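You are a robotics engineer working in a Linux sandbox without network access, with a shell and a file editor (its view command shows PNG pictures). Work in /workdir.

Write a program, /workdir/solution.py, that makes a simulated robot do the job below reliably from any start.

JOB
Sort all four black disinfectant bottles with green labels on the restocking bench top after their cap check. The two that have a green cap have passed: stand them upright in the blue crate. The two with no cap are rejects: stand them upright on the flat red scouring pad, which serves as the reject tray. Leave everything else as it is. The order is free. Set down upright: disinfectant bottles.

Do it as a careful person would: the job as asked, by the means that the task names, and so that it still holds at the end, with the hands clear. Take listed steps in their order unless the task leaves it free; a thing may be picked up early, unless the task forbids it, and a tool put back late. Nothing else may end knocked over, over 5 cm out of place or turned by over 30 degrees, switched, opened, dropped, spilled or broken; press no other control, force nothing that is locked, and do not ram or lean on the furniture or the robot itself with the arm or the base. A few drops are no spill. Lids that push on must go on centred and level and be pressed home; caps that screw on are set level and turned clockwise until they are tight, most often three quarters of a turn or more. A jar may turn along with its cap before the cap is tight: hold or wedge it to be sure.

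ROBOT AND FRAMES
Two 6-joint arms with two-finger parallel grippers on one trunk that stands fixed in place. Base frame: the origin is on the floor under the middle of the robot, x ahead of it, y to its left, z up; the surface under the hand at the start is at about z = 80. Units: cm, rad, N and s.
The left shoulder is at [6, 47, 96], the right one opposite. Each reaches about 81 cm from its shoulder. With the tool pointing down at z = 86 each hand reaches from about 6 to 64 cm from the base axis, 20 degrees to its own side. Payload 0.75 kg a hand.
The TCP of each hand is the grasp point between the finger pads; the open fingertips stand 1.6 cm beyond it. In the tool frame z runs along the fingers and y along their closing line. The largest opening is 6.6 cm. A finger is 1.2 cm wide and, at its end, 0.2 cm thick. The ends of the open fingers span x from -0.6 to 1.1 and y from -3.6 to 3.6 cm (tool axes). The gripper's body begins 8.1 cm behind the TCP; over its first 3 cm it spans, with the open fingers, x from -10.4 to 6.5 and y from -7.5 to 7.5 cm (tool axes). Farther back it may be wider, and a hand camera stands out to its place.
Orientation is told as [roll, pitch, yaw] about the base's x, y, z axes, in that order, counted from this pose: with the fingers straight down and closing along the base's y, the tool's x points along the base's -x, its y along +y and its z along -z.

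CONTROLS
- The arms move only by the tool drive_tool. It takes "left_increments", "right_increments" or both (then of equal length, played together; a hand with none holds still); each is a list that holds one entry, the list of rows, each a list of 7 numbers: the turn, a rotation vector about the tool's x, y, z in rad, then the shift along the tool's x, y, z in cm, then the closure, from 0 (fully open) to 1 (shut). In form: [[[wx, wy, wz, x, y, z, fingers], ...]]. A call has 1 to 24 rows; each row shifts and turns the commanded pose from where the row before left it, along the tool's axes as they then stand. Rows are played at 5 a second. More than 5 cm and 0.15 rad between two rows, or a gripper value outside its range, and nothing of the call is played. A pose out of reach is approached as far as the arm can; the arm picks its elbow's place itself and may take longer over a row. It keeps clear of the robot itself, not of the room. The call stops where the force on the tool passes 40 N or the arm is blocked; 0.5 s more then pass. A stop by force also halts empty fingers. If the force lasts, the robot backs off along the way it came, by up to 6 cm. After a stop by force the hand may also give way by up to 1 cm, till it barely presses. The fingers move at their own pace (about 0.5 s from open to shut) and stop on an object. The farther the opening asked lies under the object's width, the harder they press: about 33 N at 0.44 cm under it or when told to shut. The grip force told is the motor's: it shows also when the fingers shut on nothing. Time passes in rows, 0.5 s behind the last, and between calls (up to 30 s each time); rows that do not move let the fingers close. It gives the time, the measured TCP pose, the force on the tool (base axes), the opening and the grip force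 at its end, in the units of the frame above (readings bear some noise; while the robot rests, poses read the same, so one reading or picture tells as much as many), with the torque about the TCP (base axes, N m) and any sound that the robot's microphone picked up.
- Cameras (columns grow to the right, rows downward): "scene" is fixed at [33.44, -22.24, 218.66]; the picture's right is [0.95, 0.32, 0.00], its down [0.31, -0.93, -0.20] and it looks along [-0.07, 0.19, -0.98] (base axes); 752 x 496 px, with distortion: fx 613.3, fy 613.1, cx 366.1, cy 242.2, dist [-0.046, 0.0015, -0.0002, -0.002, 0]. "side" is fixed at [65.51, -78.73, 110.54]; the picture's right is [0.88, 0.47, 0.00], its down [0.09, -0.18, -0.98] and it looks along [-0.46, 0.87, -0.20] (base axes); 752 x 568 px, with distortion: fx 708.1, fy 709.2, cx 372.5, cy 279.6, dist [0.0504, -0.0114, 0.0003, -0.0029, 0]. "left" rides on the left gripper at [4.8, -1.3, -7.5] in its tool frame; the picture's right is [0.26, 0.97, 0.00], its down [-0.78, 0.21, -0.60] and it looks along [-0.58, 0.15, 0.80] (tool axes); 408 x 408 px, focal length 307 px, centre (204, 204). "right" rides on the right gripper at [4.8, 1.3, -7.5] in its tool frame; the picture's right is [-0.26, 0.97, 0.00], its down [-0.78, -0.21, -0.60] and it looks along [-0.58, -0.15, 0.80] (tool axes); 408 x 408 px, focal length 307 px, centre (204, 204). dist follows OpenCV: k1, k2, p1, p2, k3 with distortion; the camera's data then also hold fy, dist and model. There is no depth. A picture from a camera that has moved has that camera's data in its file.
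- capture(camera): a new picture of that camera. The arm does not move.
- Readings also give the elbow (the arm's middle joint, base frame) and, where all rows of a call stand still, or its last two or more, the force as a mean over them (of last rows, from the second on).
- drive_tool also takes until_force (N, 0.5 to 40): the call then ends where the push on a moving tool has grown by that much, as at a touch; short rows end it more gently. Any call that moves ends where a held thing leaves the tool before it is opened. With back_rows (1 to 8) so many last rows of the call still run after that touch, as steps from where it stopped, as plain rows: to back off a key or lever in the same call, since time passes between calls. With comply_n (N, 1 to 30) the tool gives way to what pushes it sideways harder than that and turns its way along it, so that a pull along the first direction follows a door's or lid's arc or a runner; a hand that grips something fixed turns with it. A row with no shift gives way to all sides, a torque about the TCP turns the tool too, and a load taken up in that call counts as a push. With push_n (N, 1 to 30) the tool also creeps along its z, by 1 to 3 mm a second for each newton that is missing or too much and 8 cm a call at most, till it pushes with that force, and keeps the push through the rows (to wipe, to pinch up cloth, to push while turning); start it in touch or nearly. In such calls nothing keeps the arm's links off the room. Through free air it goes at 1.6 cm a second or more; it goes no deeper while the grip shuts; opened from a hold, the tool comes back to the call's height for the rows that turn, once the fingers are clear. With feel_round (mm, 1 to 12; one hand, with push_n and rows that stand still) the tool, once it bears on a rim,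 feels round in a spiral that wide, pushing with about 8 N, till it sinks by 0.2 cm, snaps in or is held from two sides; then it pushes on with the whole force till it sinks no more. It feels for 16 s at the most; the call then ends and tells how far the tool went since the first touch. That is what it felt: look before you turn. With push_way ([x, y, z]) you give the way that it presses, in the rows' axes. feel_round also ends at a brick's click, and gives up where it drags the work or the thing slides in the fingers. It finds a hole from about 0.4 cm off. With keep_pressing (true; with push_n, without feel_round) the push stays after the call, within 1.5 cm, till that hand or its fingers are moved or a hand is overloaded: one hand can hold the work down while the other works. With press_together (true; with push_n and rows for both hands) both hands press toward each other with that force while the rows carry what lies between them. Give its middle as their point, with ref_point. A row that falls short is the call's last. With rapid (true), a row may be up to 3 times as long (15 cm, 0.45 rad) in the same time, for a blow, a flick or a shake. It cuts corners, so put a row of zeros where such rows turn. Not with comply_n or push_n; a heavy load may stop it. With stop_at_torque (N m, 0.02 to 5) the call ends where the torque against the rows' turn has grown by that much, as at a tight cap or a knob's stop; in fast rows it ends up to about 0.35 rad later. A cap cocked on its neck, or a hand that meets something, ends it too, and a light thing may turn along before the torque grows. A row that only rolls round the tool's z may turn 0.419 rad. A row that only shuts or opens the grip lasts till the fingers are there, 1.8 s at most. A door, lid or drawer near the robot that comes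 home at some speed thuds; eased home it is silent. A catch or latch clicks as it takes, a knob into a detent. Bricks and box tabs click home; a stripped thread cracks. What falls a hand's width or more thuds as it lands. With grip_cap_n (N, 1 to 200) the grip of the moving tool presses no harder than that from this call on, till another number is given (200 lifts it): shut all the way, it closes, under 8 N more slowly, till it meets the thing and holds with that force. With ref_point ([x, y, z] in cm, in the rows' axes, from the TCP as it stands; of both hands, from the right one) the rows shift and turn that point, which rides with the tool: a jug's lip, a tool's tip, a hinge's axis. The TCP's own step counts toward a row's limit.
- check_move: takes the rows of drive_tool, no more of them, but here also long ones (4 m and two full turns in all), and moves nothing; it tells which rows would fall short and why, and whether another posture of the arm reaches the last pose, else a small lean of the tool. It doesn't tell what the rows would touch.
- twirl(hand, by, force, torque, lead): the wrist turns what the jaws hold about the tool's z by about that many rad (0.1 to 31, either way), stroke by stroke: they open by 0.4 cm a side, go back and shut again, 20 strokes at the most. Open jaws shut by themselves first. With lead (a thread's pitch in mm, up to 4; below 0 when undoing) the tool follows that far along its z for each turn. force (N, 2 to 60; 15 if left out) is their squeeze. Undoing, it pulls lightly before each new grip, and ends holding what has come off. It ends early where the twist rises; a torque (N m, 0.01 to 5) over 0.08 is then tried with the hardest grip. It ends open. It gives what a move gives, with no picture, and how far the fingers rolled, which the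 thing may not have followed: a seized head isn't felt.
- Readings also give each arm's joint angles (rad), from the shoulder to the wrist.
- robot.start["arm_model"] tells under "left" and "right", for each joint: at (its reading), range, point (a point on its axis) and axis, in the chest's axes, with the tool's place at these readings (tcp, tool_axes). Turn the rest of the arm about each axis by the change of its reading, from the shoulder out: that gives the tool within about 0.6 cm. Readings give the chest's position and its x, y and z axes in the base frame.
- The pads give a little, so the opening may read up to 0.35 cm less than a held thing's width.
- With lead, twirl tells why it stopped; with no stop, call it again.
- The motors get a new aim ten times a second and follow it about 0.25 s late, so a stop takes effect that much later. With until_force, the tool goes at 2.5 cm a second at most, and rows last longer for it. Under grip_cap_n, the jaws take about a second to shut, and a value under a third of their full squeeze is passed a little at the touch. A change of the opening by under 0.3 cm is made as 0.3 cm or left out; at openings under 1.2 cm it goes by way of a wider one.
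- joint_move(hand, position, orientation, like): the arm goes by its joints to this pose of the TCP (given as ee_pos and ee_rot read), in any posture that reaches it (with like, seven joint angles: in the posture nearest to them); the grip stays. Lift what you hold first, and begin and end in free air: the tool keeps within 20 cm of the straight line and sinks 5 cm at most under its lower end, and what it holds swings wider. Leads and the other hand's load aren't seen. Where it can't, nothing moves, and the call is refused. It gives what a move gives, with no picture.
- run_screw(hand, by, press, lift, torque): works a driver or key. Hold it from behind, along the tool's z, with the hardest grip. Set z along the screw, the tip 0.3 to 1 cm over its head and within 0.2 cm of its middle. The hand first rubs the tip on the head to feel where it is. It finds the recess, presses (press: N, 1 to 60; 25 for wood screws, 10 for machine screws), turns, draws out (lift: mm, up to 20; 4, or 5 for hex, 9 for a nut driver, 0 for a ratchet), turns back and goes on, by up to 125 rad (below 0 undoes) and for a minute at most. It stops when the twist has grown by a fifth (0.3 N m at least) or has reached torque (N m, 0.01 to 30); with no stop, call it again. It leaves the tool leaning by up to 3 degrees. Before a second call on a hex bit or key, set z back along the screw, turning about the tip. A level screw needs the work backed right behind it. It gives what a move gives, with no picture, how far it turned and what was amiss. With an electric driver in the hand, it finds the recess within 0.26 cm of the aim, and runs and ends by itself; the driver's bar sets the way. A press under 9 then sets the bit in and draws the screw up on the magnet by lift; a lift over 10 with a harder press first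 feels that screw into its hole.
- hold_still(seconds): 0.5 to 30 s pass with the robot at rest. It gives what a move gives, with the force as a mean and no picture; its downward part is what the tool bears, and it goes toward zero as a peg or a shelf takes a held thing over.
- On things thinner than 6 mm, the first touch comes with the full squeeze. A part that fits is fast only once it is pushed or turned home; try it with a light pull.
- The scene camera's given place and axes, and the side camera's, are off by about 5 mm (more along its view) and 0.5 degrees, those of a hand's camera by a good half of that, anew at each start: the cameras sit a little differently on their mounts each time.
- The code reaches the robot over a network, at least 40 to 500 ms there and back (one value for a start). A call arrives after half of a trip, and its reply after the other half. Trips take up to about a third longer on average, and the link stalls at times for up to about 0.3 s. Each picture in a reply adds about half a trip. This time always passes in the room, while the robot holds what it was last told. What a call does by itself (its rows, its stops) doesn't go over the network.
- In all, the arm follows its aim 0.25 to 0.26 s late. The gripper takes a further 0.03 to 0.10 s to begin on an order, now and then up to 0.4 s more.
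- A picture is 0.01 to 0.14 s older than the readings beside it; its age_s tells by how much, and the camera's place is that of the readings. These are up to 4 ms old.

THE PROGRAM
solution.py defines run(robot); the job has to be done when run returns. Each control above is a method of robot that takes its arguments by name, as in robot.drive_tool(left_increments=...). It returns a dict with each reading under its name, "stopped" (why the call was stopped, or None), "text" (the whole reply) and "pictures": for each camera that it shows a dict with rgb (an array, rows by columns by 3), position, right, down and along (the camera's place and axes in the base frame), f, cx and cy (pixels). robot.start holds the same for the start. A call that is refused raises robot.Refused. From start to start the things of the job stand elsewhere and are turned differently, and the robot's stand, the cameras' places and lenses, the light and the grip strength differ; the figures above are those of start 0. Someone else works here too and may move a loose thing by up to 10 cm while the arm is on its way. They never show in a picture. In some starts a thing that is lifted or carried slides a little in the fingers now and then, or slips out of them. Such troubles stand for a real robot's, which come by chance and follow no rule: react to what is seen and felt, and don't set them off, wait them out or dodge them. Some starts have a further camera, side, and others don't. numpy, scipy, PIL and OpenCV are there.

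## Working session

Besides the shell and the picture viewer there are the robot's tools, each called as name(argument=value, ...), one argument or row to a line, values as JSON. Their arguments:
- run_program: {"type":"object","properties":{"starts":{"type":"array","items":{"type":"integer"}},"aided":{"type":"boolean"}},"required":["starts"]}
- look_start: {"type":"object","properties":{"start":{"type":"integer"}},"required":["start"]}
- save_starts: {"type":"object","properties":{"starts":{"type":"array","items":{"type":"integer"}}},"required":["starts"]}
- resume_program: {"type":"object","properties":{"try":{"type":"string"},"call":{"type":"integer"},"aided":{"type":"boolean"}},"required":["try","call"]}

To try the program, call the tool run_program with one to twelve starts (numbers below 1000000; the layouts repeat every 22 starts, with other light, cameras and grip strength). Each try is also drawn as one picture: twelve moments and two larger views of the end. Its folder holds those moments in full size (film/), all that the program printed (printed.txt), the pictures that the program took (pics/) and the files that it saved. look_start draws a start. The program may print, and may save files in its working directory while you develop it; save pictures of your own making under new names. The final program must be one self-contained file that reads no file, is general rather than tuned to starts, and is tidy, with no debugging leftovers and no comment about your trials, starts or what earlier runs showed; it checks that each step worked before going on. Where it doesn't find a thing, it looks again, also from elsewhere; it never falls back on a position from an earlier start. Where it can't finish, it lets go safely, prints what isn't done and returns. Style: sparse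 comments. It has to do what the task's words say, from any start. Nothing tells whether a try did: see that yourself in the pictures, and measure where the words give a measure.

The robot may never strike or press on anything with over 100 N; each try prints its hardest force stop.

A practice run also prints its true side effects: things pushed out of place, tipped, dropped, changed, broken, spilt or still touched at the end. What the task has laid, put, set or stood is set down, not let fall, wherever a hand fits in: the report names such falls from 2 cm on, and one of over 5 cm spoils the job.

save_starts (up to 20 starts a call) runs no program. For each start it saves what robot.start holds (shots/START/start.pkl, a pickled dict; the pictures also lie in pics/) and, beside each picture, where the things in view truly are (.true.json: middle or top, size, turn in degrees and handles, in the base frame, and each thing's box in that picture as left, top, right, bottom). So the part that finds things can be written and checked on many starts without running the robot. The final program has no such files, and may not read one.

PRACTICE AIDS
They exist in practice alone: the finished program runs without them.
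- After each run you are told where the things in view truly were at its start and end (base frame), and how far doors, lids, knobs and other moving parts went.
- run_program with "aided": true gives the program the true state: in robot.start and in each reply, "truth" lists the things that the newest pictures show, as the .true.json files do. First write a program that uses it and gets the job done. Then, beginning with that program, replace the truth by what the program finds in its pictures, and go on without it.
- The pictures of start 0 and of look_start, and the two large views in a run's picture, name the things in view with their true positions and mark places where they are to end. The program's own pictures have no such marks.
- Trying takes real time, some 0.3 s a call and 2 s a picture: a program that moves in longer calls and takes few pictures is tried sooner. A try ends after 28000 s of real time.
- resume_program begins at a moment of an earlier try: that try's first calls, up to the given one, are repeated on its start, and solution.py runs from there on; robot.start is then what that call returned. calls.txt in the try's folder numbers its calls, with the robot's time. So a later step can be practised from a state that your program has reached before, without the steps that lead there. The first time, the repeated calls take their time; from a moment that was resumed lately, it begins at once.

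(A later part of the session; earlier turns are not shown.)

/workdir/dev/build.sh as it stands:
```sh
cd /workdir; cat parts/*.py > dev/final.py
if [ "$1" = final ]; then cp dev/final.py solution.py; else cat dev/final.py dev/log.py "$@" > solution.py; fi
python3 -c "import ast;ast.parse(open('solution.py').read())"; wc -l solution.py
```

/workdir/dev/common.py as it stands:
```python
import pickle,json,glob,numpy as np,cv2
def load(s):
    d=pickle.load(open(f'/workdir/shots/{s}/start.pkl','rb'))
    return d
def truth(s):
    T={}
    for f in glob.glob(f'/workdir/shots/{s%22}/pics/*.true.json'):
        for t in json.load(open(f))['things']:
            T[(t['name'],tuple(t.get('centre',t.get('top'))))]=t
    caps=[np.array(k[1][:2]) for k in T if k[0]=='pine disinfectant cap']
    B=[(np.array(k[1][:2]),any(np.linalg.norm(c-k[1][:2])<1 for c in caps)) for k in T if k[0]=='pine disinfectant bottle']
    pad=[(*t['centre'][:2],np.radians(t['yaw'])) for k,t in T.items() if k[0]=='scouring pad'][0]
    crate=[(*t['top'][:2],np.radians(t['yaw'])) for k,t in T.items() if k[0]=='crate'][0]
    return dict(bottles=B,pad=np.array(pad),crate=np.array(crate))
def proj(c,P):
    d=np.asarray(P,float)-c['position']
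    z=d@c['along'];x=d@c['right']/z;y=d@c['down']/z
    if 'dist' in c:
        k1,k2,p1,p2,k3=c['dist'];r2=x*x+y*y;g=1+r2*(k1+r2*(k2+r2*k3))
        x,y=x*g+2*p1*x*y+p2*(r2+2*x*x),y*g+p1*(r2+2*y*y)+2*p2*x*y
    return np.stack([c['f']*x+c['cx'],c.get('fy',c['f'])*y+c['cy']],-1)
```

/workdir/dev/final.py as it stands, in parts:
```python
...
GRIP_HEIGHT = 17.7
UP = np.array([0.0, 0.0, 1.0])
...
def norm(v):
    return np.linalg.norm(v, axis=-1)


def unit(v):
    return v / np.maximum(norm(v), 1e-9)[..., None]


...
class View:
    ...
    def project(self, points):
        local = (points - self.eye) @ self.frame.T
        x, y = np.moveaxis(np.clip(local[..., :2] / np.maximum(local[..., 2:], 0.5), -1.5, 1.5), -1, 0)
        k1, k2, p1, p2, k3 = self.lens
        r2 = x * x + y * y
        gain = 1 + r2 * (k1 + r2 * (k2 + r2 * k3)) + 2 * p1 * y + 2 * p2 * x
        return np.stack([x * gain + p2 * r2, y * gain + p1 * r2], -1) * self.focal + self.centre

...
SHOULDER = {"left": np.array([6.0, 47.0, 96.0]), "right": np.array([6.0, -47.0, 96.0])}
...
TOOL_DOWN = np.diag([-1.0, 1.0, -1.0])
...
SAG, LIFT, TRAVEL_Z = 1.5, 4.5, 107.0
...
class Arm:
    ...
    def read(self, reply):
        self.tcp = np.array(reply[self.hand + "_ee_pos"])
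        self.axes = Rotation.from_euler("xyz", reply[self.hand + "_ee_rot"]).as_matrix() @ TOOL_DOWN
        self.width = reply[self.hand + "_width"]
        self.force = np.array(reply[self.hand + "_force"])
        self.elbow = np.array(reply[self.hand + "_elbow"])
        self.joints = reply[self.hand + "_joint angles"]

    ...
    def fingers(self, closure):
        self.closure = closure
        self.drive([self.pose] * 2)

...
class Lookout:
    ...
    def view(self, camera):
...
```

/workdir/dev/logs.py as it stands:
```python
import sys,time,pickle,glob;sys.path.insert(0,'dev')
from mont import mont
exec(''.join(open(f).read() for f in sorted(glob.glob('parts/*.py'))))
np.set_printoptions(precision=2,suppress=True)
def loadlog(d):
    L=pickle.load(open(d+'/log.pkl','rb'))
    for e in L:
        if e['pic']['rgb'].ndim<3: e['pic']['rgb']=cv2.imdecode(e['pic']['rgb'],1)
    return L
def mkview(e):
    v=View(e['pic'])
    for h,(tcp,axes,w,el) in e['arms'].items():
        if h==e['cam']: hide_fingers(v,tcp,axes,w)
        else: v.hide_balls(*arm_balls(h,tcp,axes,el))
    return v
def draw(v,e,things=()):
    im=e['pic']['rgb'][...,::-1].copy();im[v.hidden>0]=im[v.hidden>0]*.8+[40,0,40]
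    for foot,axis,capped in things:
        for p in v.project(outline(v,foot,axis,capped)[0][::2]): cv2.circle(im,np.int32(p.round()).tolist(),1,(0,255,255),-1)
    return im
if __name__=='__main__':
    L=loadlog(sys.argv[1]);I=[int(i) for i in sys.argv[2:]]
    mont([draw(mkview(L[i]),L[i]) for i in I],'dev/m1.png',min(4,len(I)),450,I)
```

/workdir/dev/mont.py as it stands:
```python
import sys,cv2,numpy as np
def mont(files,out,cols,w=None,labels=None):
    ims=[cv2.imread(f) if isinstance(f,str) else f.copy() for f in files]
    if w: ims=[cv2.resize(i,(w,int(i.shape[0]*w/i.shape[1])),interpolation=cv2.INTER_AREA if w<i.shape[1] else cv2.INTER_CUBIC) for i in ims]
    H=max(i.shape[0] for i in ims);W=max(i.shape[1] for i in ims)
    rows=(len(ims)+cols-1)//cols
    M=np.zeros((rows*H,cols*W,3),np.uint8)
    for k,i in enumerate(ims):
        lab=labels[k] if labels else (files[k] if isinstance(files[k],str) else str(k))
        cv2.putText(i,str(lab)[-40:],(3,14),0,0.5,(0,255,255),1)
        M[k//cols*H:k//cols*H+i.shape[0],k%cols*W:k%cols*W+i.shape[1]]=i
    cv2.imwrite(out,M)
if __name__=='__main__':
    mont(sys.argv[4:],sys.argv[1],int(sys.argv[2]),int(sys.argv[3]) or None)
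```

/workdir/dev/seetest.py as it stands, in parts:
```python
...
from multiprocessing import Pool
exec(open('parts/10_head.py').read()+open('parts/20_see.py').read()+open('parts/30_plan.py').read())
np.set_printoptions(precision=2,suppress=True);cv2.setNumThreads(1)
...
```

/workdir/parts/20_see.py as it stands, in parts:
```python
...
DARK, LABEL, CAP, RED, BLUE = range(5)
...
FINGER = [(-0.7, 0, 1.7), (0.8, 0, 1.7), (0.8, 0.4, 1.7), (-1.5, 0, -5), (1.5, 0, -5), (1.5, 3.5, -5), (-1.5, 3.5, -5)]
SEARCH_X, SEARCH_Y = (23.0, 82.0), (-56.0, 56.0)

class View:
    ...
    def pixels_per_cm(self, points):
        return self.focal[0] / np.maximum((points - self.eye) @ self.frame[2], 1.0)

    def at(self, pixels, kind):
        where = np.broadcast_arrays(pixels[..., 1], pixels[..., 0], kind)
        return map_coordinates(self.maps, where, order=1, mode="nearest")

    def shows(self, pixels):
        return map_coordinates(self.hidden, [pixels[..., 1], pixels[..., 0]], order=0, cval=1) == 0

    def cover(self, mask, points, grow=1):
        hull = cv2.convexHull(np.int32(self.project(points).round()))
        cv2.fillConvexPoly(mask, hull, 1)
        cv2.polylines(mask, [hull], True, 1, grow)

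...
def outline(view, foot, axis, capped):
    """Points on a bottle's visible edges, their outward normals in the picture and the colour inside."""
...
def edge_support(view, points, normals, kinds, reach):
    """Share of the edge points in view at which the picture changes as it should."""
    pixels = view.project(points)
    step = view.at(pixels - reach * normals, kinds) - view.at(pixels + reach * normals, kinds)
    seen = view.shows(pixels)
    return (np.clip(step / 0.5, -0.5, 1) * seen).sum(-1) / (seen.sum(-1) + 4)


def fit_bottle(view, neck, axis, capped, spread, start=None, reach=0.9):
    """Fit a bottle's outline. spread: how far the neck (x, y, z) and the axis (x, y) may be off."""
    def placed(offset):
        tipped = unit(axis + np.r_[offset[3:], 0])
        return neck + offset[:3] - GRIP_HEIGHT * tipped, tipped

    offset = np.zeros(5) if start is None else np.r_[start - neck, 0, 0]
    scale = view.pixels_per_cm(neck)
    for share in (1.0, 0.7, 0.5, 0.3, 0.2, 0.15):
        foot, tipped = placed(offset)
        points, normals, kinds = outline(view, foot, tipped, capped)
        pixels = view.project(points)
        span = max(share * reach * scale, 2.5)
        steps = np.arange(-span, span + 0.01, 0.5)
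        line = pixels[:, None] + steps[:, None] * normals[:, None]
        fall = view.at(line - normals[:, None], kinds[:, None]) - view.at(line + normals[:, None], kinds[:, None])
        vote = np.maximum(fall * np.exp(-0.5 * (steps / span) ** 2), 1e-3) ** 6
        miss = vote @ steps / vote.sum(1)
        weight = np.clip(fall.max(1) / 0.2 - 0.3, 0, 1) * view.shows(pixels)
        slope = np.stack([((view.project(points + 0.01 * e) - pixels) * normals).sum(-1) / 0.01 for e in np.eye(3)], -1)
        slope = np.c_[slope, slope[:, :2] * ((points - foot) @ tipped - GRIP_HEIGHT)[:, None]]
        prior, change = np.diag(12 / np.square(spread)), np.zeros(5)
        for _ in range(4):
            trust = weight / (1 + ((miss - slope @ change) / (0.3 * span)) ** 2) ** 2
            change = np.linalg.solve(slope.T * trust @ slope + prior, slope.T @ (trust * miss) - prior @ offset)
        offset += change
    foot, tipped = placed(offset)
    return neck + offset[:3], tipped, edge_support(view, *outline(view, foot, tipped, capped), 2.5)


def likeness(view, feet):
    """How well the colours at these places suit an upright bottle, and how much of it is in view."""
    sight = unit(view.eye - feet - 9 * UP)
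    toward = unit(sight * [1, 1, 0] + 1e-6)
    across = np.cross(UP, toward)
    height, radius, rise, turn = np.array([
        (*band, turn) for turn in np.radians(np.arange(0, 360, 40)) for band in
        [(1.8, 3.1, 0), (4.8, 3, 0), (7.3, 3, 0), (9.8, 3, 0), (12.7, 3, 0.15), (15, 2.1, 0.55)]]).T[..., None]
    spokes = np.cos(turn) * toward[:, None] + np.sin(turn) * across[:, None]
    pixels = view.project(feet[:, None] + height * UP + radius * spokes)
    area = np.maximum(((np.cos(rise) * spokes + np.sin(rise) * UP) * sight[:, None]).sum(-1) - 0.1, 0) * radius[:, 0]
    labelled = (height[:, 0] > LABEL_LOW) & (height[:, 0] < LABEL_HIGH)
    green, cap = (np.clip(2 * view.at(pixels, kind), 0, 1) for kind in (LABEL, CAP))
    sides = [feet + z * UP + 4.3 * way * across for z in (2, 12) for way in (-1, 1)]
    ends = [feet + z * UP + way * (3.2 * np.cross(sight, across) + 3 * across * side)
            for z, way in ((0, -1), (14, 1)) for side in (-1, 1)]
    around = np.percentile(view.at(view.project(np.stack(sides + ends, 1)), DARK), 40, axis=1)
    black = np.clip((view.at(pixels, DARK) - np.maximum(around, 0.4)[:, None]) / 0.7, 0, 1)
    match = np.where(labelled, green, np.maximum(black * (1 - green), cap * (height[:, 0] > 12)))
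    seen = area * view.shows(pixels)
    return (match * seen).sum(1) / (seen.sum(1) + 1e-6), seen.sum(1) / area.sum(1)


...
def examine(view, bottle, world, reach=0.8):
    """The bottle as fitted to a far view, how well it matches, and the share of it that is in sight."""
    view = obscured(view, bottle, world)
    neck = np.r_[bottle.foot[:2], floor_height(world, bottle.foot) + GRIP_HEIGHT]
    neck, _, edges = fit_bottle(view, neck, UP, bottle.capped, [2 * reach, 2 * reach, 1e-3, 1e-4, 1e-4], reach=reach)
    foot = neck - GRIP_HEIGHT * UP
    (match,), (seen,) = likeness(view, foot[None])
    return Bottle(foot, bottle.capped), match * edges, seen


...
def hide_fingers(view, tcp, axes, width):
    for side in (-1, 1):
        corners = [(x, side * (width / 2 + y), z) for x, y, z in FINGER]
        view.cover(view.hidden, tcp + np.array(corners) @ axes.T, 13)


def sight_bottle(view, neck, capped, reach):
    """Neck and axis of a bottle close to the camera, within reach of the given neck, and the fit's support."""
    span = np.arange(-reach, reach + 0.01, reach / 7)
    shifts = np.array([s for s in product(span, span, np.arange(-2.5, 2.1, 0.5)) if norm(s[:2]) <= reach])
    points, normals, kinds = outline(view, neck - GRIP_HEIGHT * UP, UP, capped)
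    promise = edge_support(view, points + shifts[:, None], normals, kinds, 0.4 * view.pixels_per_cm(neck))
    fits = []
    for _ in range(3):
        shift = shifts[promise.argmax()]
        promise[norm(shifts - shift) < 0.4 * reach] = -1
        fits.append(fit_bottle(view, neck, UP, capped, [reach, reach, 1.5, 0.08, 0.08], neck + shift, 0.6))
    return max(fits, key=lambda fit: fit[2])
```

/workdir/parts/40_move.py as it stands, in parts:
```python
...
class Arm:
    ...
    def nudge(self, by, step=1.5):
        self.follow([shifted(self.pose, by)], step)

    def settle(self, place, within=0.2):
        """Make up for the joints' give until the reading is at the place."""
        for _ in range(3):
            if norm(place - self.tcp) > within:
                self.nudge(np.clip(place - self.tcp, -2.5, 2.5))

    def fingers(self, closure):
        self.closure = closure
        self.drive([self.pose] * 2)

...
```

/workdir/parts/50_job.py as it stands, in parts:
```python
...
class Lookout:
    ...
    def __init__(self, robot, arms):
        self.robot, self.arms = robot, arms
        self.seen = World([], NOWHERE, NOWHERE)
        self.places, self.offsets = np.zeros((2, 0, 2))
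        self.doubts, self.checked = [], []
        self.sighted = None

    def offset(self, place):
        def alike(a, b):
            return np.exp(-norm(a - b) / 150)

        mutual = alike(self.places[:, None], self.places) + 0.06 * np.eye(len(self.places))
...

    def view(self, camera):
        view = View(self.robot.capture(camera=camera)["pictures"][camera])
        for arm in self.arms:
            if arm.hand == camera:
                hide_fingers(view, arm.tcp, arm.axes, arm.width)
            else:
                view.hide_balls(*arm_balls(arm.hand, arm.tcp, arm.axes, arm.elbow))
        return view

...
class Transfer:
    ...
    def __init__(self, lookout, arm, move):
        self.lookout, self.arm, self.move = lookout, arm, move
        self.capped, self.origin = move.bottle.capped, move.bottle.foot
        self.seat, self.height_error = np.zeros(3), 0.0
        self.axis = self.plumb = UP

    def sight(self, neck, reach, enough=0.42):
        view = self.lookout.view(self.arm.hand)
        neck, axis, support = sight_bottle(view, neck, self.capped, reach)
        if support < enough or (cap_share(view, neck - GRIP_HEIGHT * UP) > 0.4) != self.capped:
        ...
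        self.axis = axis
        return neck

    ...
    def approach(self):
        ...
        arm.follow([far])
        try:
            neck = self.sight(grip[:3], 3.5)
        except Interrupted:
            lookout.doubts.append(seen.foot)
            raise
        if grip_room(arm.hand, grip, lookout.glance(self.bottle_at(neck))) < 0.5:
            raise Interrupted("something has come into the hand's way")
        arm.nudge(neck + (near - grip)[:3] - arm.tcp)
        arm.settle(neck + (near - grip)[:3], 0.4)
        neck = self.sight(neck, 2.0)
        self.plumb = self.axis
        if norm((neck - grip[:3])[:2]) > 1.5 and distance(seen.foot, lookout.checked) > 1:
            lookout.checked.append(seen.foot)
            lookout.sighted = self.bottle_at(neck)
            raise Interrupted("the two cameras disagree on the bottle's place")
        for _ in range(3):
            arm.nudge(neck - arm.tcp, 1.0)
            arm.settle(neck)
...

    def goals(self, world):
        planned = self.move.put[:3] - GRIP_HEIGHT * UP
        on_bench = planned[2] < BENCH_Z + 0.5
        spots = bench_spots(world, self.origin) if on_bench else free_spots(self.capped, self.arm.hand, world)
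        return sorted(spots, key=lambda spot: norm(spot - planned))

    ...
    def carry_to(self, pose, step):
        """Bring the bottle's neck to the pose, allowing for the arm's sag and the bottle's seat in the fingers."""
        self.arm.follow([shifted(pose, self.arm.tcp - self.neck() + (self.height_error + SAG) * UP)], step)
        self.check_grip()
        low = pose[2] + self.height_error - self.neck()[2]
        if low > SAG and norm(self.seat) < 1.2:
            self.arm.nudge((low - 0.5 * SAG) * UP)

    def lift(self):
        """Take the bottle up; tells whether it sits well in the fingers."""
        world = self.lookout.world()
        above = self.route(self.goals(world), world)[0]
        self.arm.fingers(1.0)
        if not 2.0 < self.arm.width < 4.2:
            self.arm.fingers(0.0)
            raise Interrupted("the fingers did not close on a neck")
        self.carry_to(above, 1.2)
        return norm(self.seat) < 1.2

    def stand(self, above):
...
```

run_program(
  starts=[49,4,13],
  aided=true,
)

```text
start 49: the program ran to its end; ended at 519 s after 527 calls; force stops 0; side effects: none; picture: runs/008_start49/film.png
truly, at the start (base frame, cm): pine disinfectant bottle middle [33.5, 16.0, 89.3], turned 67.0 degrees; crate top [63.5, 24.0, 81.2], turned -163.0 degrees; pine disinfectant bottle middle [33.2, -2.4, 89.3], turned -135.0 degrees; pine disinfectant bottle middle [31.9, -19.3, 89.3], turned -10.0 degrees; scouring pad middle [52.9, -11.3, 80.5], turned 61.0 degrees; pine disinfectant bottle middle [47.3, -27.5, 89.3], turned 132.0 degrees; pine disinfectant cap middle [33.5, 16.0, 97.9], turned 67.0 degrees; pine disinfectant cap middle [33.2, -2.4, 97.9], turned -135.0 degrees; plastic crate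 middle [63.5, 24.0, 86.0], turned -163.0 degrees
truly, at the end (base frame, cm): pine disinfectant bottle middle [33.5, 16.0, 89.3], turned 67.0 degrees; crate top [63.5, 24.0, 81.2], turned -163.0 degrees; pine disinfectant bottle middle [33.2, -2.4, 89.3], turned -135.0 degrees; pine disinfectant bottle middle [31.9, -19.3, 89.3], turned -10.0 degrees; scouring pad middle [52.9, -11.3, 80.5], turned 61.0 degrees; pine disinfectant bottle middle [51.1, -25.5, 89.3], turned 133.0 degrees; pine disinfectant cap middle [33.5, 16.0, 97.9], turned 67.0 degrees; bathroom cleaner cap middle [55.0, -65.0, 104.0], turned -95.0 degrees; bathroom cleaner bottle middle [55.0, -65.0, 92.1], turned -95.0 degrees; toilet cleaner cap middle [56.4, -77.2, 101.1], turned -85.0 degrees
truly, parts that move: kitchen scale tare button slides from 0 (shut) to 2 (open) mm: -0 at the start, -0 to -0 on the way, -0 at the end; print key slides from 0 (shut) to 4 (open) mm: -0 at the start, -0 to -0 on the way, -0 at the end; clear key slides from 0 (shut) to 4 (open) mm: -0 at the start, -0 to -0 on the way, -0 at the end; checker power switch turns from 8 (shut) to -8 (open) degrees: -8 at the start, -8 to -8 on the way, -8 at the end

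start 4: the program ran to its end; ended at 539 s after 532 calls; force stops 0; side effects: none; picture: runs/008_start4/film.png
truly, at the start (base frame, cm): pine disinfectant bottle middle [34.4, 25.8, 89.3], turned -89.0 degrees; crate top [56.0, 23.1, 81.2], turned -91.0 degrees; pine disinfectant bottle middle [48.3, 1.0, 89.3], turned -6.0 degrees; pine disinfectant bottle middle [33.7, -14.1, 89.3], turned -110.0 degrees; scouring pad middle [49.0, -17.4, 80.5], turned -121.0 degrees; pine disinfectant bottle middle [42.5, -34.6, 89.3], turned -32.0 degrees; pine disinfectant cap middle [34.4, 25.8, 97.9], turned -89.0 degrees; pine disinfectant cap middle [48.3, 1.0, 97.9], turned -6.0 degrees; plastic crate middle [56.0, 23.1, 86.0], turned -91.0 degrees
truly, at the end (base frame, cm): pine disinfectant bottle middle [34.4, 25.8, 89.3], turned -89.0 degrees; crate top [56.0, 23.1, 81.2], turned -91.0 degrees; pine disinfectant bottle middle [48.3, 1.0, 89.3], turned -6.0 degrees; pine disinfectant bottle middle [34.2, -6.7, 89.3], turned -89.0 degrees; scouring pad middle [49.0, -17.4, 80.5], turned -121.0 degrees; pine disinfectant bottle middle [42.5, -34.6, 89.3], turned -32.0 degrees; pine disinfectant cap middle [34.4, 25.8, 97.9], turned -89.0 degrees; bathroom cleaner bottle middle [55.0, -70.0, 92.1], turned -95.0 degrees

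start 13: the program ran to its end; ended at 565 s after 526 calls; force stops 0; side effects: none; picture: runs/008_start13/film.png
truly, at the start (base frame, cm): pine disinfectant bottle middle [33.7, 17.0, 89.3], turned -166.0 degrees; crate top [60.5, 27.7, 81.2], turned 85.0 degrees; pine disinfectant bottle middle [30.7, 4.3, 89.3], turned -86.0 degrees; pine disinfectant bottle middle [44.1, 3.1, 89.3], turned -114.0 degrees; scouring pad middle [65.1, -5.1, 80.5], turned -54.0 degrees; pine disinfectant bottle middle [41.0, -14.8, 89.3], turned -129.0 degrees; pine disinfectant cap middle [33.7, 17.0, 97.9], turned -166.0 degrees; pine disinfectant cap middle [30.7, 4.3, 97.9], turned -86.0 degrees; plastic crate middle [60.5, 27.7, 86.0], turned 85.0 degrees
truly, at the end (base frame, cm): pine disinfectant bottle middle [33.7, 17.0, 89.3], turned -166.0 degrees; crate top [60.5, 27.7, 81.2], turned 85.0 degrees; pine disinfectant bottle middle [30.7, 4.3, 89.3], turned -86.0 degrees; pine disinfectant bottle middle [44.1, 3.1, 89.3], turned -114.0 degrees; scouring pad middle [65.1, -5.1, 80.5], turned -54.0 degrees; pine disinfectant bottle middle [44.9, -12.0, 89.3], turned -123.0 degrees; pine disinfectant cap middle [33.7, 17.0, 97.9], turned -166.0 degrees; bathroom cleaner cap middle [60.0, -65.0, 104.0], turned -95.0 degrees
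truly, parts that move: kitchen scale tare button slides from 0 (shut) to 2 (open) mm: -0 at the start, -0 to -0 on the way, -0 at the end
```

```bash
cd /workdir && for d in runs/008*; do echo $d; grep EXP $d/trace.txt | sort -k2,2n -k3,3n | sed 's/EXP //;s/  */ /g'; done
```

```text
runs/008_start13
15 -1.5 0 lost
15 -1.2 0 [-1.1 0.1] [-1. 0.1] 2.61 [-1. 0.] 2.61
15 -0.9 0 [-0.9 0.2] [-0.8 0.2] 2.61 [-0.8 0.1] 2.61
15 -0.6 -0.5 [-0.5 -0.1] [-0.5 -0.1] 2.69 [-0.5 -0.1] 2.69
15 -0.6 0 [-0.4 0.3] [-0.5 0.3] 2.57 [-0.4 0.3] 2.57
15 -0.6 0.5 [-0.6 0.5] [-0.5 0.5] 2.54 [-0.5 0.4] 2.54
15 -0.3 0 [-0.3 0.1] [-0.3 0.1] 2.65 [-0.3 0.1] 2.65
15 0 0 [0.2 0.2] [0.2 0.2] 2.61 [0.2 0.2] 2.61
15 0.3 0 [0.6 0.2] [0.6 0.2] 2.61 [0.6 0.1] 2.61
40 -1.5 0 lost
40 -1.2 0 [-1.3 -0.3] [-1.7 0.5] 2.34 [-1.3 0.4] 2.26
40 -0.9 0 [-0.8 -0.2] [-0.8 0.1] 2.77 [-0.7 0.1] 2.77
40 -0.6 -0.5 [-0.9 -0.6] [-0.8 0.1] 2.77 [-0.8 0. ] 2.73
40 -0.6 0 [-0.7 -0.2] [-0.6 0.1] 2.81 [-0.6 0. ] 2.77
40 -0.6 0.5 [-0.2 0.3] [-0. 0.3] 2.69 [0.2 0.1] 2.69
40 -0.3 0 [-0.4 -0.2] [-0.2 -0.2] 2.81 [-0. -0.3] 2.81
40 0 0 [-0.4 -0.1] [-0.3 -0. ] 2.77 [-0.2 -0.1] 2.77
40 0.3 0 [-0.2 -0.1] [-0.2 -0.1] 2.69 [-0.1 -0.2] 2.69
runs/008_start4
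15 -1.5 0 lost
15 -1.2 0 lost
15 -0.9 0 [-0.9 0.1] [-0.9 0.3] 2.98 [-0.8 0.4] 2.84
15 -0.6 -0.5 [-0.8 -0.6] [-0.8 -0.4] 3.88 [-0.7 0.4] 2.84
15 -0.6 0 [-0.6 0.1] [-0.6 0.3] 2.96 [-0.5 0.4] 2.84
15 -0.6 0.5 [-0.6 0.4] [-0.6 0.5] 2.84 [-0.6 0.5] 2.84
15 -0.3 0 [-0.2 0.2] [-0.2 0.3] 2.98 [-0.1 0.4] 2.84
15 0 0 [0.2 0.4] [0.2 0.5] 2.84 [0.2 0.5] 2.84
15 0.3 0 [0.4 0.4] [0.4 0.4] 2.76 [0.9 0.6] 2.36
40 -1.5 0 [-1.5 -0.1] [-1.5 0.4] 3.64 [-1.3 0.9] 2.76
40 -1.2 0 [-1.1 -0.1] [-1. 0.1] 3.68 [-0.4 0.7] 2.72
40 -0.9 0 [-1.4 -0.3] [-1.1 0.1] 3.66 [-0.3 0.6] 2.68
40 -0.6 -0.5 [-1. -0.4] [-0.3 0.4] 2.84 [-0.1 0.5] 2.72
40 -0.6 0 [-0.9 -0.3] [-0.5 0.2] 3.12 [-0.2 0.5] 2.72
40 -0.6 0.5 [-0.6 0.2] [-0.2 0.6] 2.72 [-0.2 0.5] 2.72
40 -0.3 0 [-0.9 -0.3] [-0.3 0.4] 2.88 [-0.2 0.5] 2.72
40 0 0 [ 0. -0.1] [ 0.3 -0. ] 2.4 [ 0.4 -0.1] 2.4
40 0.3 0 [0.3 0.1] [0.4 0.1] 2.44 [0.4 0.1] 2.44
runs/008_start49
15 -1.5 0 [-1.5 -0.1] [-1.6 0.7] 2.88 [-1.5 0.8] 2.73
15 -1.2 0 [-1.2 -0. ] [-1.3 0.7] 2.88 [-1.2 0.8] 2.73
15 -0.9 0 [-1. 0.1] [-1. 0.8] 2.76 [-0.9 0.8] 2.73
15 -0.6 -0.5 lost
15 -0.6 0 [-0.6 0.3] [-0.4 0.5] 3.01 [-0.3 0.8] 2.7
15 -0.6 0.5 [-0.5 0.5] [-0.4 0.8] 2.7 [-0.2 0.6] 2.7
15 -0.3 0 [-0.3 0.1] [-0.2 0.6] 2.85 [-0.1 0.7] 2.7
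15 0 0 [0. 0.2] [0.2 0.6] 2.85 [0.4 0.6] 2.73
15 0.3 0 [ 0.2 -0.4] [0.4 0.3] 3.04 [0.5 0.6] 2.73
40 -1.5 0 [-1.7 -0.1] [-1.1 0.9] 3.07 [-0.7 1.1] 2.7
40 -1.2 0 [-1.3 0. ] [-0.5 0.9] 2.7 [-0.5 0.8] 2.7
40 -0.9 0 [-1.3 -0.4] [-0.6 0.6] 3.01 [-0.4 0.8] 2.7
40 -0.6 -0.5 [-1.2 -0.7] [-0.5 0.4] 3.16 [-0.1 0.7] 2.7
40 -0.6 0 [-0.8 -0.3] [-0.4 0.5] 3.01 [-0.2 0.7] 2.7
40 -0.6 0.5 [-0.6 0.1] [-0.3 0.6] 2.76 [-0.2 0.7] 2.73
40 -0.3 0 [-0.3 0.1] [0. 0.2] 2.6 [0.1 0. ] 2.6
40 0 0 lost
40 0.3 0 [ 0. -0.] [-0. 0.1] 2.64 [0. 0.] 2.64
```

```bash
cd /workdir && cat > dev/t.py <<'EOF'
import sys;sys.path.insert(0,'dev')
from logs import *
ims=[]
for d in ('13','4','49'):
    L=loadlog('runs/008_start'+d);e=[e for e in L if e['cam']=='right'][0];v=View(e['pic']);tcp,axes,w,_=e['arms']['right']
    print(d,(v.eye-tcp)@axes,v.frame[2]@axes,v.focal,w)
    im=cv2.resize((255*(e['pic']['rgb'][...,::-1]/255.)**.55).astype(np.uint8),None,fx=1.5,fy=1.5)
    for s in (-1,1):
        for x in (-.6,.6):
            for z in (1.6,0,-1.6,-3.2):
                p=(v.project(tcp+axes@[x,s*3.3,z])+.5)*1.5;cv2.circle(im,np.int32(p).tolist(),2,(0,255,255),-1)
    ims.append(im)
mont(ims,'dev/m1.png',3)
EOF
python3 dev/t.py
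```

```text
13 [ 4.8   1.33 -7.53] [-0.58 -0.15  0.8 ] [307.2 307.2] 6.59
4 [ 4.82  1.27 -7.52] [-0.58 -0.15  0.8 ] [307.2 307.2] 6.6
49 [ 4.79  1.29 -7.49] [-0.58 -0.15  0.8 ] [307.2 307.2] 6.6
```

View /workdir/dev/m1.png

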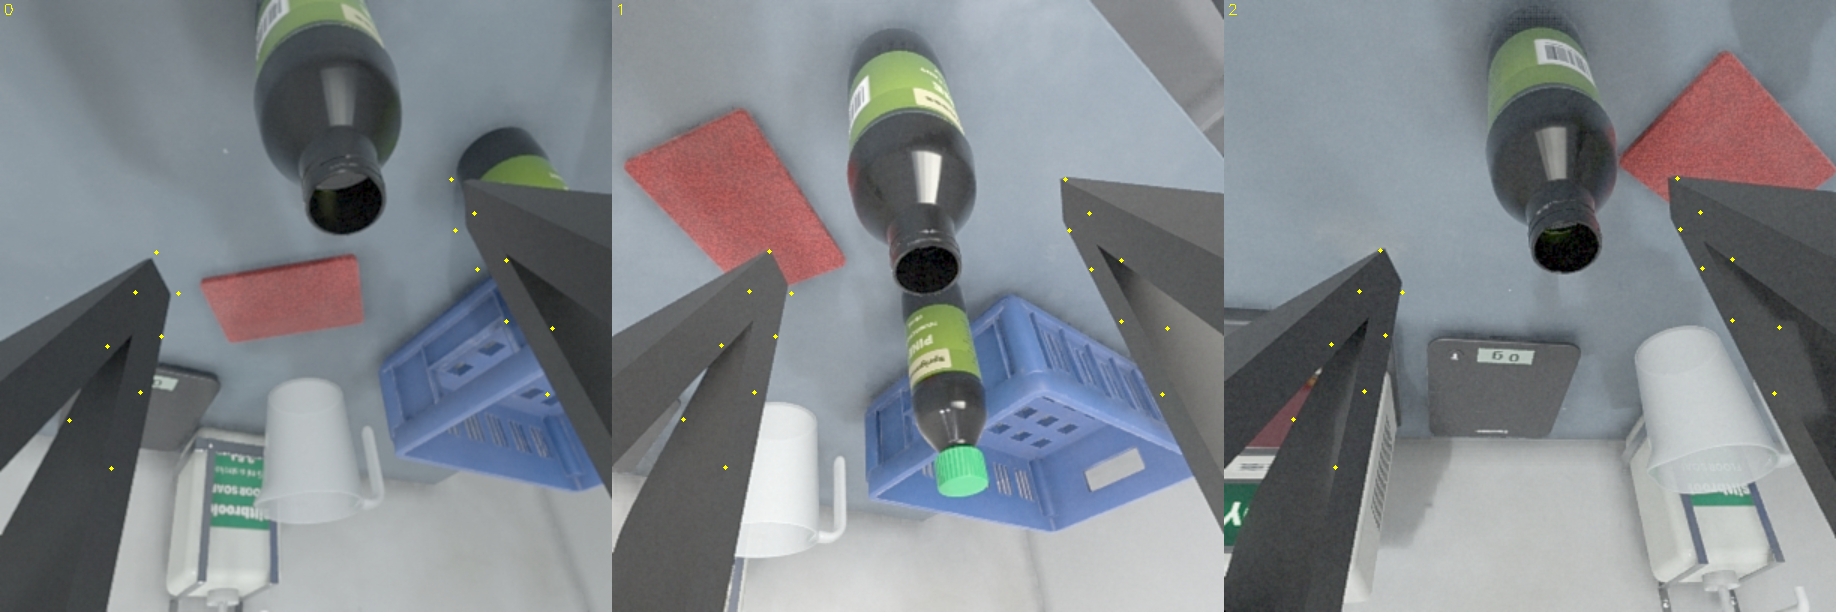

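```bash
cd /workdir && python3 - <<'EOF'
s=open('parts/20_see.py').read()
a=s.index('def fit_bottle');b=s.index('def likeness')
s=s[:a]+'''def edge_step(view, points, normals, kinds, span, offset, spread, levers):
    """Improve an offset (shift x, y, z, tilt x, y) by the picture's edges within span pixels of the points."""
    pixels = view.project(points)
    steps = np.arange(-span, span + 0.01, 0.5)
    line = pixels[:, None] + steps[:, None] * normals[:, None]
    fall = view.at(line - normals[:, None], kinds[:, None]) - view.at(line + normals[:, None], kinds[:, None])
    vote = np.maximum(fall * np.exp(-0.5 * (steps / span) ** 2), 1e-3) ** 6
    miss = vote @ steps / vote.sum(1)
    weight = np.clip(fall.max(1) / 0.2 - 0.3, 0, 1) * view.shows(pixels)
    slope = np.stack([((view.project(points + 0.01 * e) - pixels) * normals).sum(-1) / 0.01 for e in np.eye(3)], -1)
    slope = np.c_[slope, slope[:, :2] * levers]
    prior, change = np.diag(12 / np.square(spread)), np.zeros(5)
    for _ in range(4):
        trust = weight / (1 + ((miss - slope @ change) / (0.3 * span)) ** 2) ** 2
        change = np.linalg.solve(slope.T * trust @ slope + prior, slope.T @ (trust * miss) - prior @ offset)
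    return offset + change


def fit_bottle(view, neck, capped, spread, reach, shift=(0, 0, 0)):
    """Fit a bottle's outline. spread: how far the neck (x, y, z) and the axis (x, y) may be off."""
    def placed():
        axis = unit(np.r_[offset[3:], 1])
        return neck + offset[:3] - GRIP_HEIGHT * axis, axis

    offset = np.r_[shift, 0.0, 0.0]
    for share in (1.0, 0.7, 0.5, 0.3, 0.2, 0.15):
        foot, axis = placed()
        edges = outline(view, foot, axis, capped)
        span = max(share * reach * view.pixels_per_cm(neck), 2.5)
        offset = edge_step(view, *edges, span, offset, spread, ((edges[0] - foot) @ axis - GRIP_HEIGHT)[:, None])
    foot, axis = placed()
    return neck + offset[:3], axis, edge_support(view, *outline(view, foot, axis, capped), 2.5)


'''+s[b:]
s=s.replace('fit_bottle(view, neck, UP, bottle.capped, [2 * reach, 2 * reach, 1e-3, 1e-4, 1e-4], reach=reach)','fit_bottle(view, neck, bottle.capped, [2 * reach, 2 * reach, 1e-3, 1e-4, 1e-4], reach)')
s=s.replace('fit_bottle(view, neck, UP, capped, [reach, reach, 1.5, 0.08, 0.08], neck + shift, 0.6)','fit_bottle(view, neck, capped, [reach, reach, 1.5, 0.08, 0.08], 0.6, shift)')
s=s.replace('''def sight_bottle''','''def mounting_error(view, tcp, axes):
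    """How far a hand camera sits from its given place, in the tool frame, going by the open fingers."""
    points, normals = [], []
    for side in (-1, 1):
        corners = tcp + ((FINGER_EDGE + [0, 3.3, 0]) * [1, side, 1]) @ axes.T
        for a, b, count in zip(corners, corners[1:], (16, 10, 16)):
            points += list(np.linspace(a, b, count + 2)[1:-1])
            normals += [side * unit(view.project(b) - view.project(a))[::-1] * [-1, 1]] * count
    offset = np.zeros(5)
    for span in (22, 16, 10, 6, 4):
        offset = edge_step(view, points + offset[:3], np.array(normals), np.full(len(points), DARK), span,
                           offset, np.full(5, 0.4), 0)
    return -offset[:3] @ axes


def sight_bottle''')
s=s.replace('SEARCH_X, SEARCH_Y =','FINGER_EDGE = np.array([(0.8, 1.7, -1.0), (0.6, 0.0, 1.6), (-0.5, 0.0, 1.6), (-0.8, 0.0, -1.5)])\nSEARCH_X, SEARCH_Y =',1)
open('parts/20_see.py','w').write(s)
EOF
cat > dev/t.py <<'EOF'
import sys;sys.path.insert(0,'dev')
from logs import *
import logs
from common import load
from scipy.optimize import least_squares
C=[]
for s in range(40):
    d=load(s)
    for h in SHOULDER: C.append((View(d['pictures'][h]),np.array(d[h+'_ee_pos']),Rotation.from_euler('xyz',d[h+'_ee_rot']).as_matrix()@TOOL_DOWN,d['pictures'][h]['rgb']))
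def pts(F,v,tcp,axes):
    P,N=[],[]
    for side in (-1,1):
        c=tcp+((F+[0,3.3,0])*[1,side,1])@axes.T
        for a,b,n in zip(c,c[1:],(16,10,16)): P+=list(np.linspace(a,b,n+2)[1:-1]);N+=[side*unit(v.project(b)-v.project(a))[::-1]*[-1,1]]*n
    return np.array(P),np.array(N)
for span in (25,15,8,5,5,5):
    F=logs.FINGER_EDGE;M=np.array([mounting_error(*c[:3]) for c in C]);obs=[]
    for (v,tcp,axes,_),m in zip(C,M):
        P,N=pts(F,v,tcp-axes@m,axes);px=v.project(P);st=np.arange(-span,span+.1,.5);line=px[:,None]+st[:,None]*N[:,None]
        f=v.at(line-N[:,None],0)-v.at(line+N[:,None],0);obs.append((px+st[f.argmax(1)][:,None]*N,N,(f.max(1)>.2)&v.shows(px)))
    mm=np.median(M,0)*[1,0,1]
    def res(q):
        G=F+q.reshape(4,3)
        return np.r_[np.concatenate([((v.project(pts(G,v,tcp-axes@(m-mm),axes)[0])-o)*N).sum(1)*ok for (v,tcp,axes,_),m,(o,N,ok) in zip(C,M,obs)]),5*q]
    r=least_squares(res,np.zeros(12),loss='soft_l1',max_nfev=8);logs.FINGER_EDGE=F+r.x.reshape(4,3)
    print(M.mean(0),M.std(0),np.abs(M).max(0),np.median(np.abs(r.fun[r.fun!=0])),logs.FINGER_EDGE.ravel())
for d in ('13','4','49'):
    L=loadlog('runs/008_start'+d);M=np.array([mounting_error(View(e['pic']),*e['arms']['right'][:2]) for e in L if e['cam']=='right' and e['arms']['right'][2]>6.4]);print(d,np.median(M,0),M.std(0))
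for d in ('49','47','54','60'):
  L=loadlog('runs/007_start'+d)
  for h in SHOULDER:
    M=np.array([mounting_error(View(e['pic']),*e['arms'][h][:2]) for e in L if e['cam']==h and e['arms'][h][2]>6.4]);print(d,np.median(M,0),M.std(0))
EOF
python3 dev/t.py
```

```text
[-0.28 -0.01 -0.02] [0.19 0.15 0.26] [0.68 0.49 0.61] 0.3908018315152751 [ 1.32  1.43 -1.17  0.81 -0.    1.62 -0.16 -0.04  1.51 -1.07  0.2  -1.46]
[-0.02 -0.01 -0.01] [0.21 0.15 0.25] [0.55 0.48 0.58] 0.2881492790969867 [ 1.32  1.42 -1.14  0.86 -0.01  1.51 -0.11 -0.05  1.41 -1.12  0.23 -1.43]
[-0.01 -0.01 -0.05] [0.21 0.15 0.25] [0.54 0.48 0.55] 0.1170585911369739 [ 1.33  1.4  -1.15  0.85 -0.01  1.5  -0.11 -0.05  1.4  -1.12  0.23 -1.43]
[-0.01 -0.   -0.05] [0.21 0.15 0.26] [0.54 0.48 0.55] 0.05240204853433013 [ 1.34  1.39 -1.17  0.86 -0.01  1.5  -0.11 -0.05  1.4  -1.12  0.23 -1.43]
[-0.01 -0.   -0.05] [0.21 0.15 0.26] [0.54 0.48 0.55] 0.05729280669407792 [ 1.34  1.38 -1.17  0.86 -0.01  1.5  -0.11 -0.05  1.4  -1.11  0.23 -1.44]
[-0.01 -0.   -0.05] [0.21 0.15 0.26] [0.54 0.48 0.55] 0.05487408165395423 [ 1.34  1.38 -1.17  0.86 -0.01  1.49 -0.1  -0.05  1.39 -1.11  0.22 -1.44]
13 [ 0.07 -0.1   0.48] [0.03 0.02 0.03]
4 [ 0.25  0.08 -0.22] [0.03 0.02 0.02]
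49 [ 0.33  0.06 -0.43] [0.02 0.01 0.03]
49 [-0.06  0.27  0.14] [0.18 0.17 0.43]
49 [ 0.35  0.07 -0.44] [0.02 0.02 0.02]
47 [-0.04 -0.03 -0.09] [0.02 0.03 0.01]
47 [-0.45 -0.09 -0.08] [0.03 0.02 0.04]
54 [ 0.21  0.36 -0.24] [0.17 0.1  0.36]
54 [-0.31  0.05  0.41] [0.03 0.01 0.04]
60 [-0.19 -0.05 -0.3 ] [0.02 0.02 0.02]
60 [-0.1  -0.04 -0.05] [0.02 0.02 0.02]
```

```bash
cd /workdir && python3 - <<'EOF'
import re
s=open('parts/20_see.py').read()
s=re.sub(r'FINGER = .*\nFINGER_EDGE = .*\n','''# Tool frame, y counted from a finger's inner face: its silhouette in the hand camera, and its root.
FINGER_EDGE = np.array([(1.34, 1.38, -1.17), (0.86, 0.0, 1.5), (-0.1, -0.05, 1.4), (-1.11, 0.22, -1.44)])
FINGER_ROOT = np.array([(-1.7, 0.2, -5.0), (1.7, 3.5, -5.0), (-1.7, 3.5, -5.0)])
''',s)
s=s.replace('''        corners = [(x, side * (width / 2 + y), z) for x, y, z in FINGER]
        view.cover(view.hidden, tcp + np.array(corners) @ axes.T, 13)
''','''        corners = (np.vstack([FINGER_EDGE, FINGER_ROOT]) + [0, width / 2, 0]) * [1, side, 1]
        view.cover(view.hidden, tcp + corners @ axes.T, 11)
''')
open('parts/20_see.py','w').write(s)
j=open('parts/50_job.py').read()
j=j.replace('''            if arm.hand == camera:
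                hide_fingers(view, arm.tcp, arm.axes, arm.width)
''','''            if arm.hand == camera:
                self.calibrate(arm, view)
                hide_fingers(view, arm.tcp, arm.axes, arm.width)
''').replace('''    def view(self, camera):''','''    def calibrate(self, arm, view):
        if arm.width > 6.4:
            self.mountings[arm.hand].append(mounting_error(view, arm.tcp, arm.axes))
        view.eye += arm.axes @ np.median(self.mountings[arm.hand] or [np.zeros(3)], axis=0)

    def view(self, camera):''').replace('''        self.sighted = None

    def offset''','''        self.sighted = None
        self.mountings = {arm.hand: [] for arm in arms}
        for arm in arms:
            self.calibrate(arm, View(robot.start["pictures"][arm.hand]))

    def offset''')
j=j.replace('''        self.seat, self.height_error = np.zeros(3), 0.0
''','''        # The neck's place in the tool frame: mid-pad, with the fingertips just above the shoulder.
        self.seat = self.good_seat = np.array([-0.35, 0.0, 0.6 * np.cos(move.pick[4])])
        self.height_error = 0.0
''')
j=j.replace('''        for _ in range(3):
            arm.nudge(neck - arm.tcp, 1.0)
            arm.settle(neck)
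            neck = self.sight(neck, 1.5)
            if norm(neck - arm.tcp) < 0.45:
                break
''','''        for _ in range(4):
            arm.settle(neck - arm.axes @ self.seat)
            neck = self.sight(neck, 1.5)
            if np.all(np.abs((neck - self.neck()) @ arm.axes) < [0.25, 0.4, 0.3]):
                break
''')
j=j.replace('if low > SAG and norm(self.seat) < 1.2:','if low > SAG and self.sits_well():').replace('        return norm(self.seat) < 1.2\n','        return self.sits_well()\n')
j=j.replace('''    def goals(self''','''    def sits_well(self):
        return norm(self.seat - self.good_seat) < 1.0

    def goals(self''')
open('parts/50_job.py','w').write(j)
m=open('parts/40_move.py').read()
m=m.replace('''        for _ in range(3):
            if norm(place - self.tcp) > within:
                self.nudge(np.clip(place - self.tcp, -2.5, 2.5))
''','''        for gain in (0.85, 1.0, 1.0, 1.0):
            if norm(place - self.tcp) > within:
                self.nudge(gain * (place - self.tcp), 1.2)
''')
open('parts/40_move.py','w').write(m)
j=open('parts/50_job.py').read()
j=j.replace('''        arm.nudge(neck + (near - grip)[:3] - arm.tcp)
        arm.settle(neck + (near - grip)[:3], 0.4)
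''','''        arm.settle(neck + (near - grip)[:3], 0.6)
''')
open('parts/50_job.py','w').write(j)
EOF
sh dev/build.sh
cat > dev/summ.py <<'EOF'
import sys,glob,re,numpy as np
np.set_printoptions(precision=1,suppress=True)
num=lambda s:np.array([float(x) for x in s.replace(',',' ').split()])
for d in sorted(glob.glob(sys.argv[1])):
    T=open(d+'/trace.txt').read().split('\n');o=[];last=None;pg=None
    for l in T:
        if l.startswith('move'): o.append('| '+l[5]+str(round(np.degrees(num(re.findall(r'\[([^]]*)\]',l)[0])[4]))));first=True
        if l.startswith('  sight'):
            last=num(re.search(r'tool \[([^]]*)\]',l).group(1))[[0,2]],float(l.split()[-1])
        if l.startswith('  carried') and first: o.append(f'{last[0][0]:.1f},{last[0][1]:.1f} w{last[1]:.1f}');first=False;s0=last[0]
        if l.startswith('  down'):
            if np.abs(last[0]-s0).max()>.4: o.append(f'SLID{last[0]}')
            o.append('d%.1f'%num(re.findall(r'\[([^]]*)\]',l)[0])[2])
        if l.startswith('  !!'): o.append('!'+re.sub(r'stopped in row \d+ \(\w+ hand\):','',l[5:])[:36])
        if l.startswith('  weak'): o.append('wk'+l.split()[-1])
        if l.startswith('  glance') and len(re.findall(r'[oC]\[',l))>3: o.append('EXTRA')
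        if l.startswith('survey'): loc=l.split('local')[1].replace('array','')
    print(d[14:],*o,re.sub(r'[ ()]','',loc))
EOF
```

```text
1153 solution.py
```

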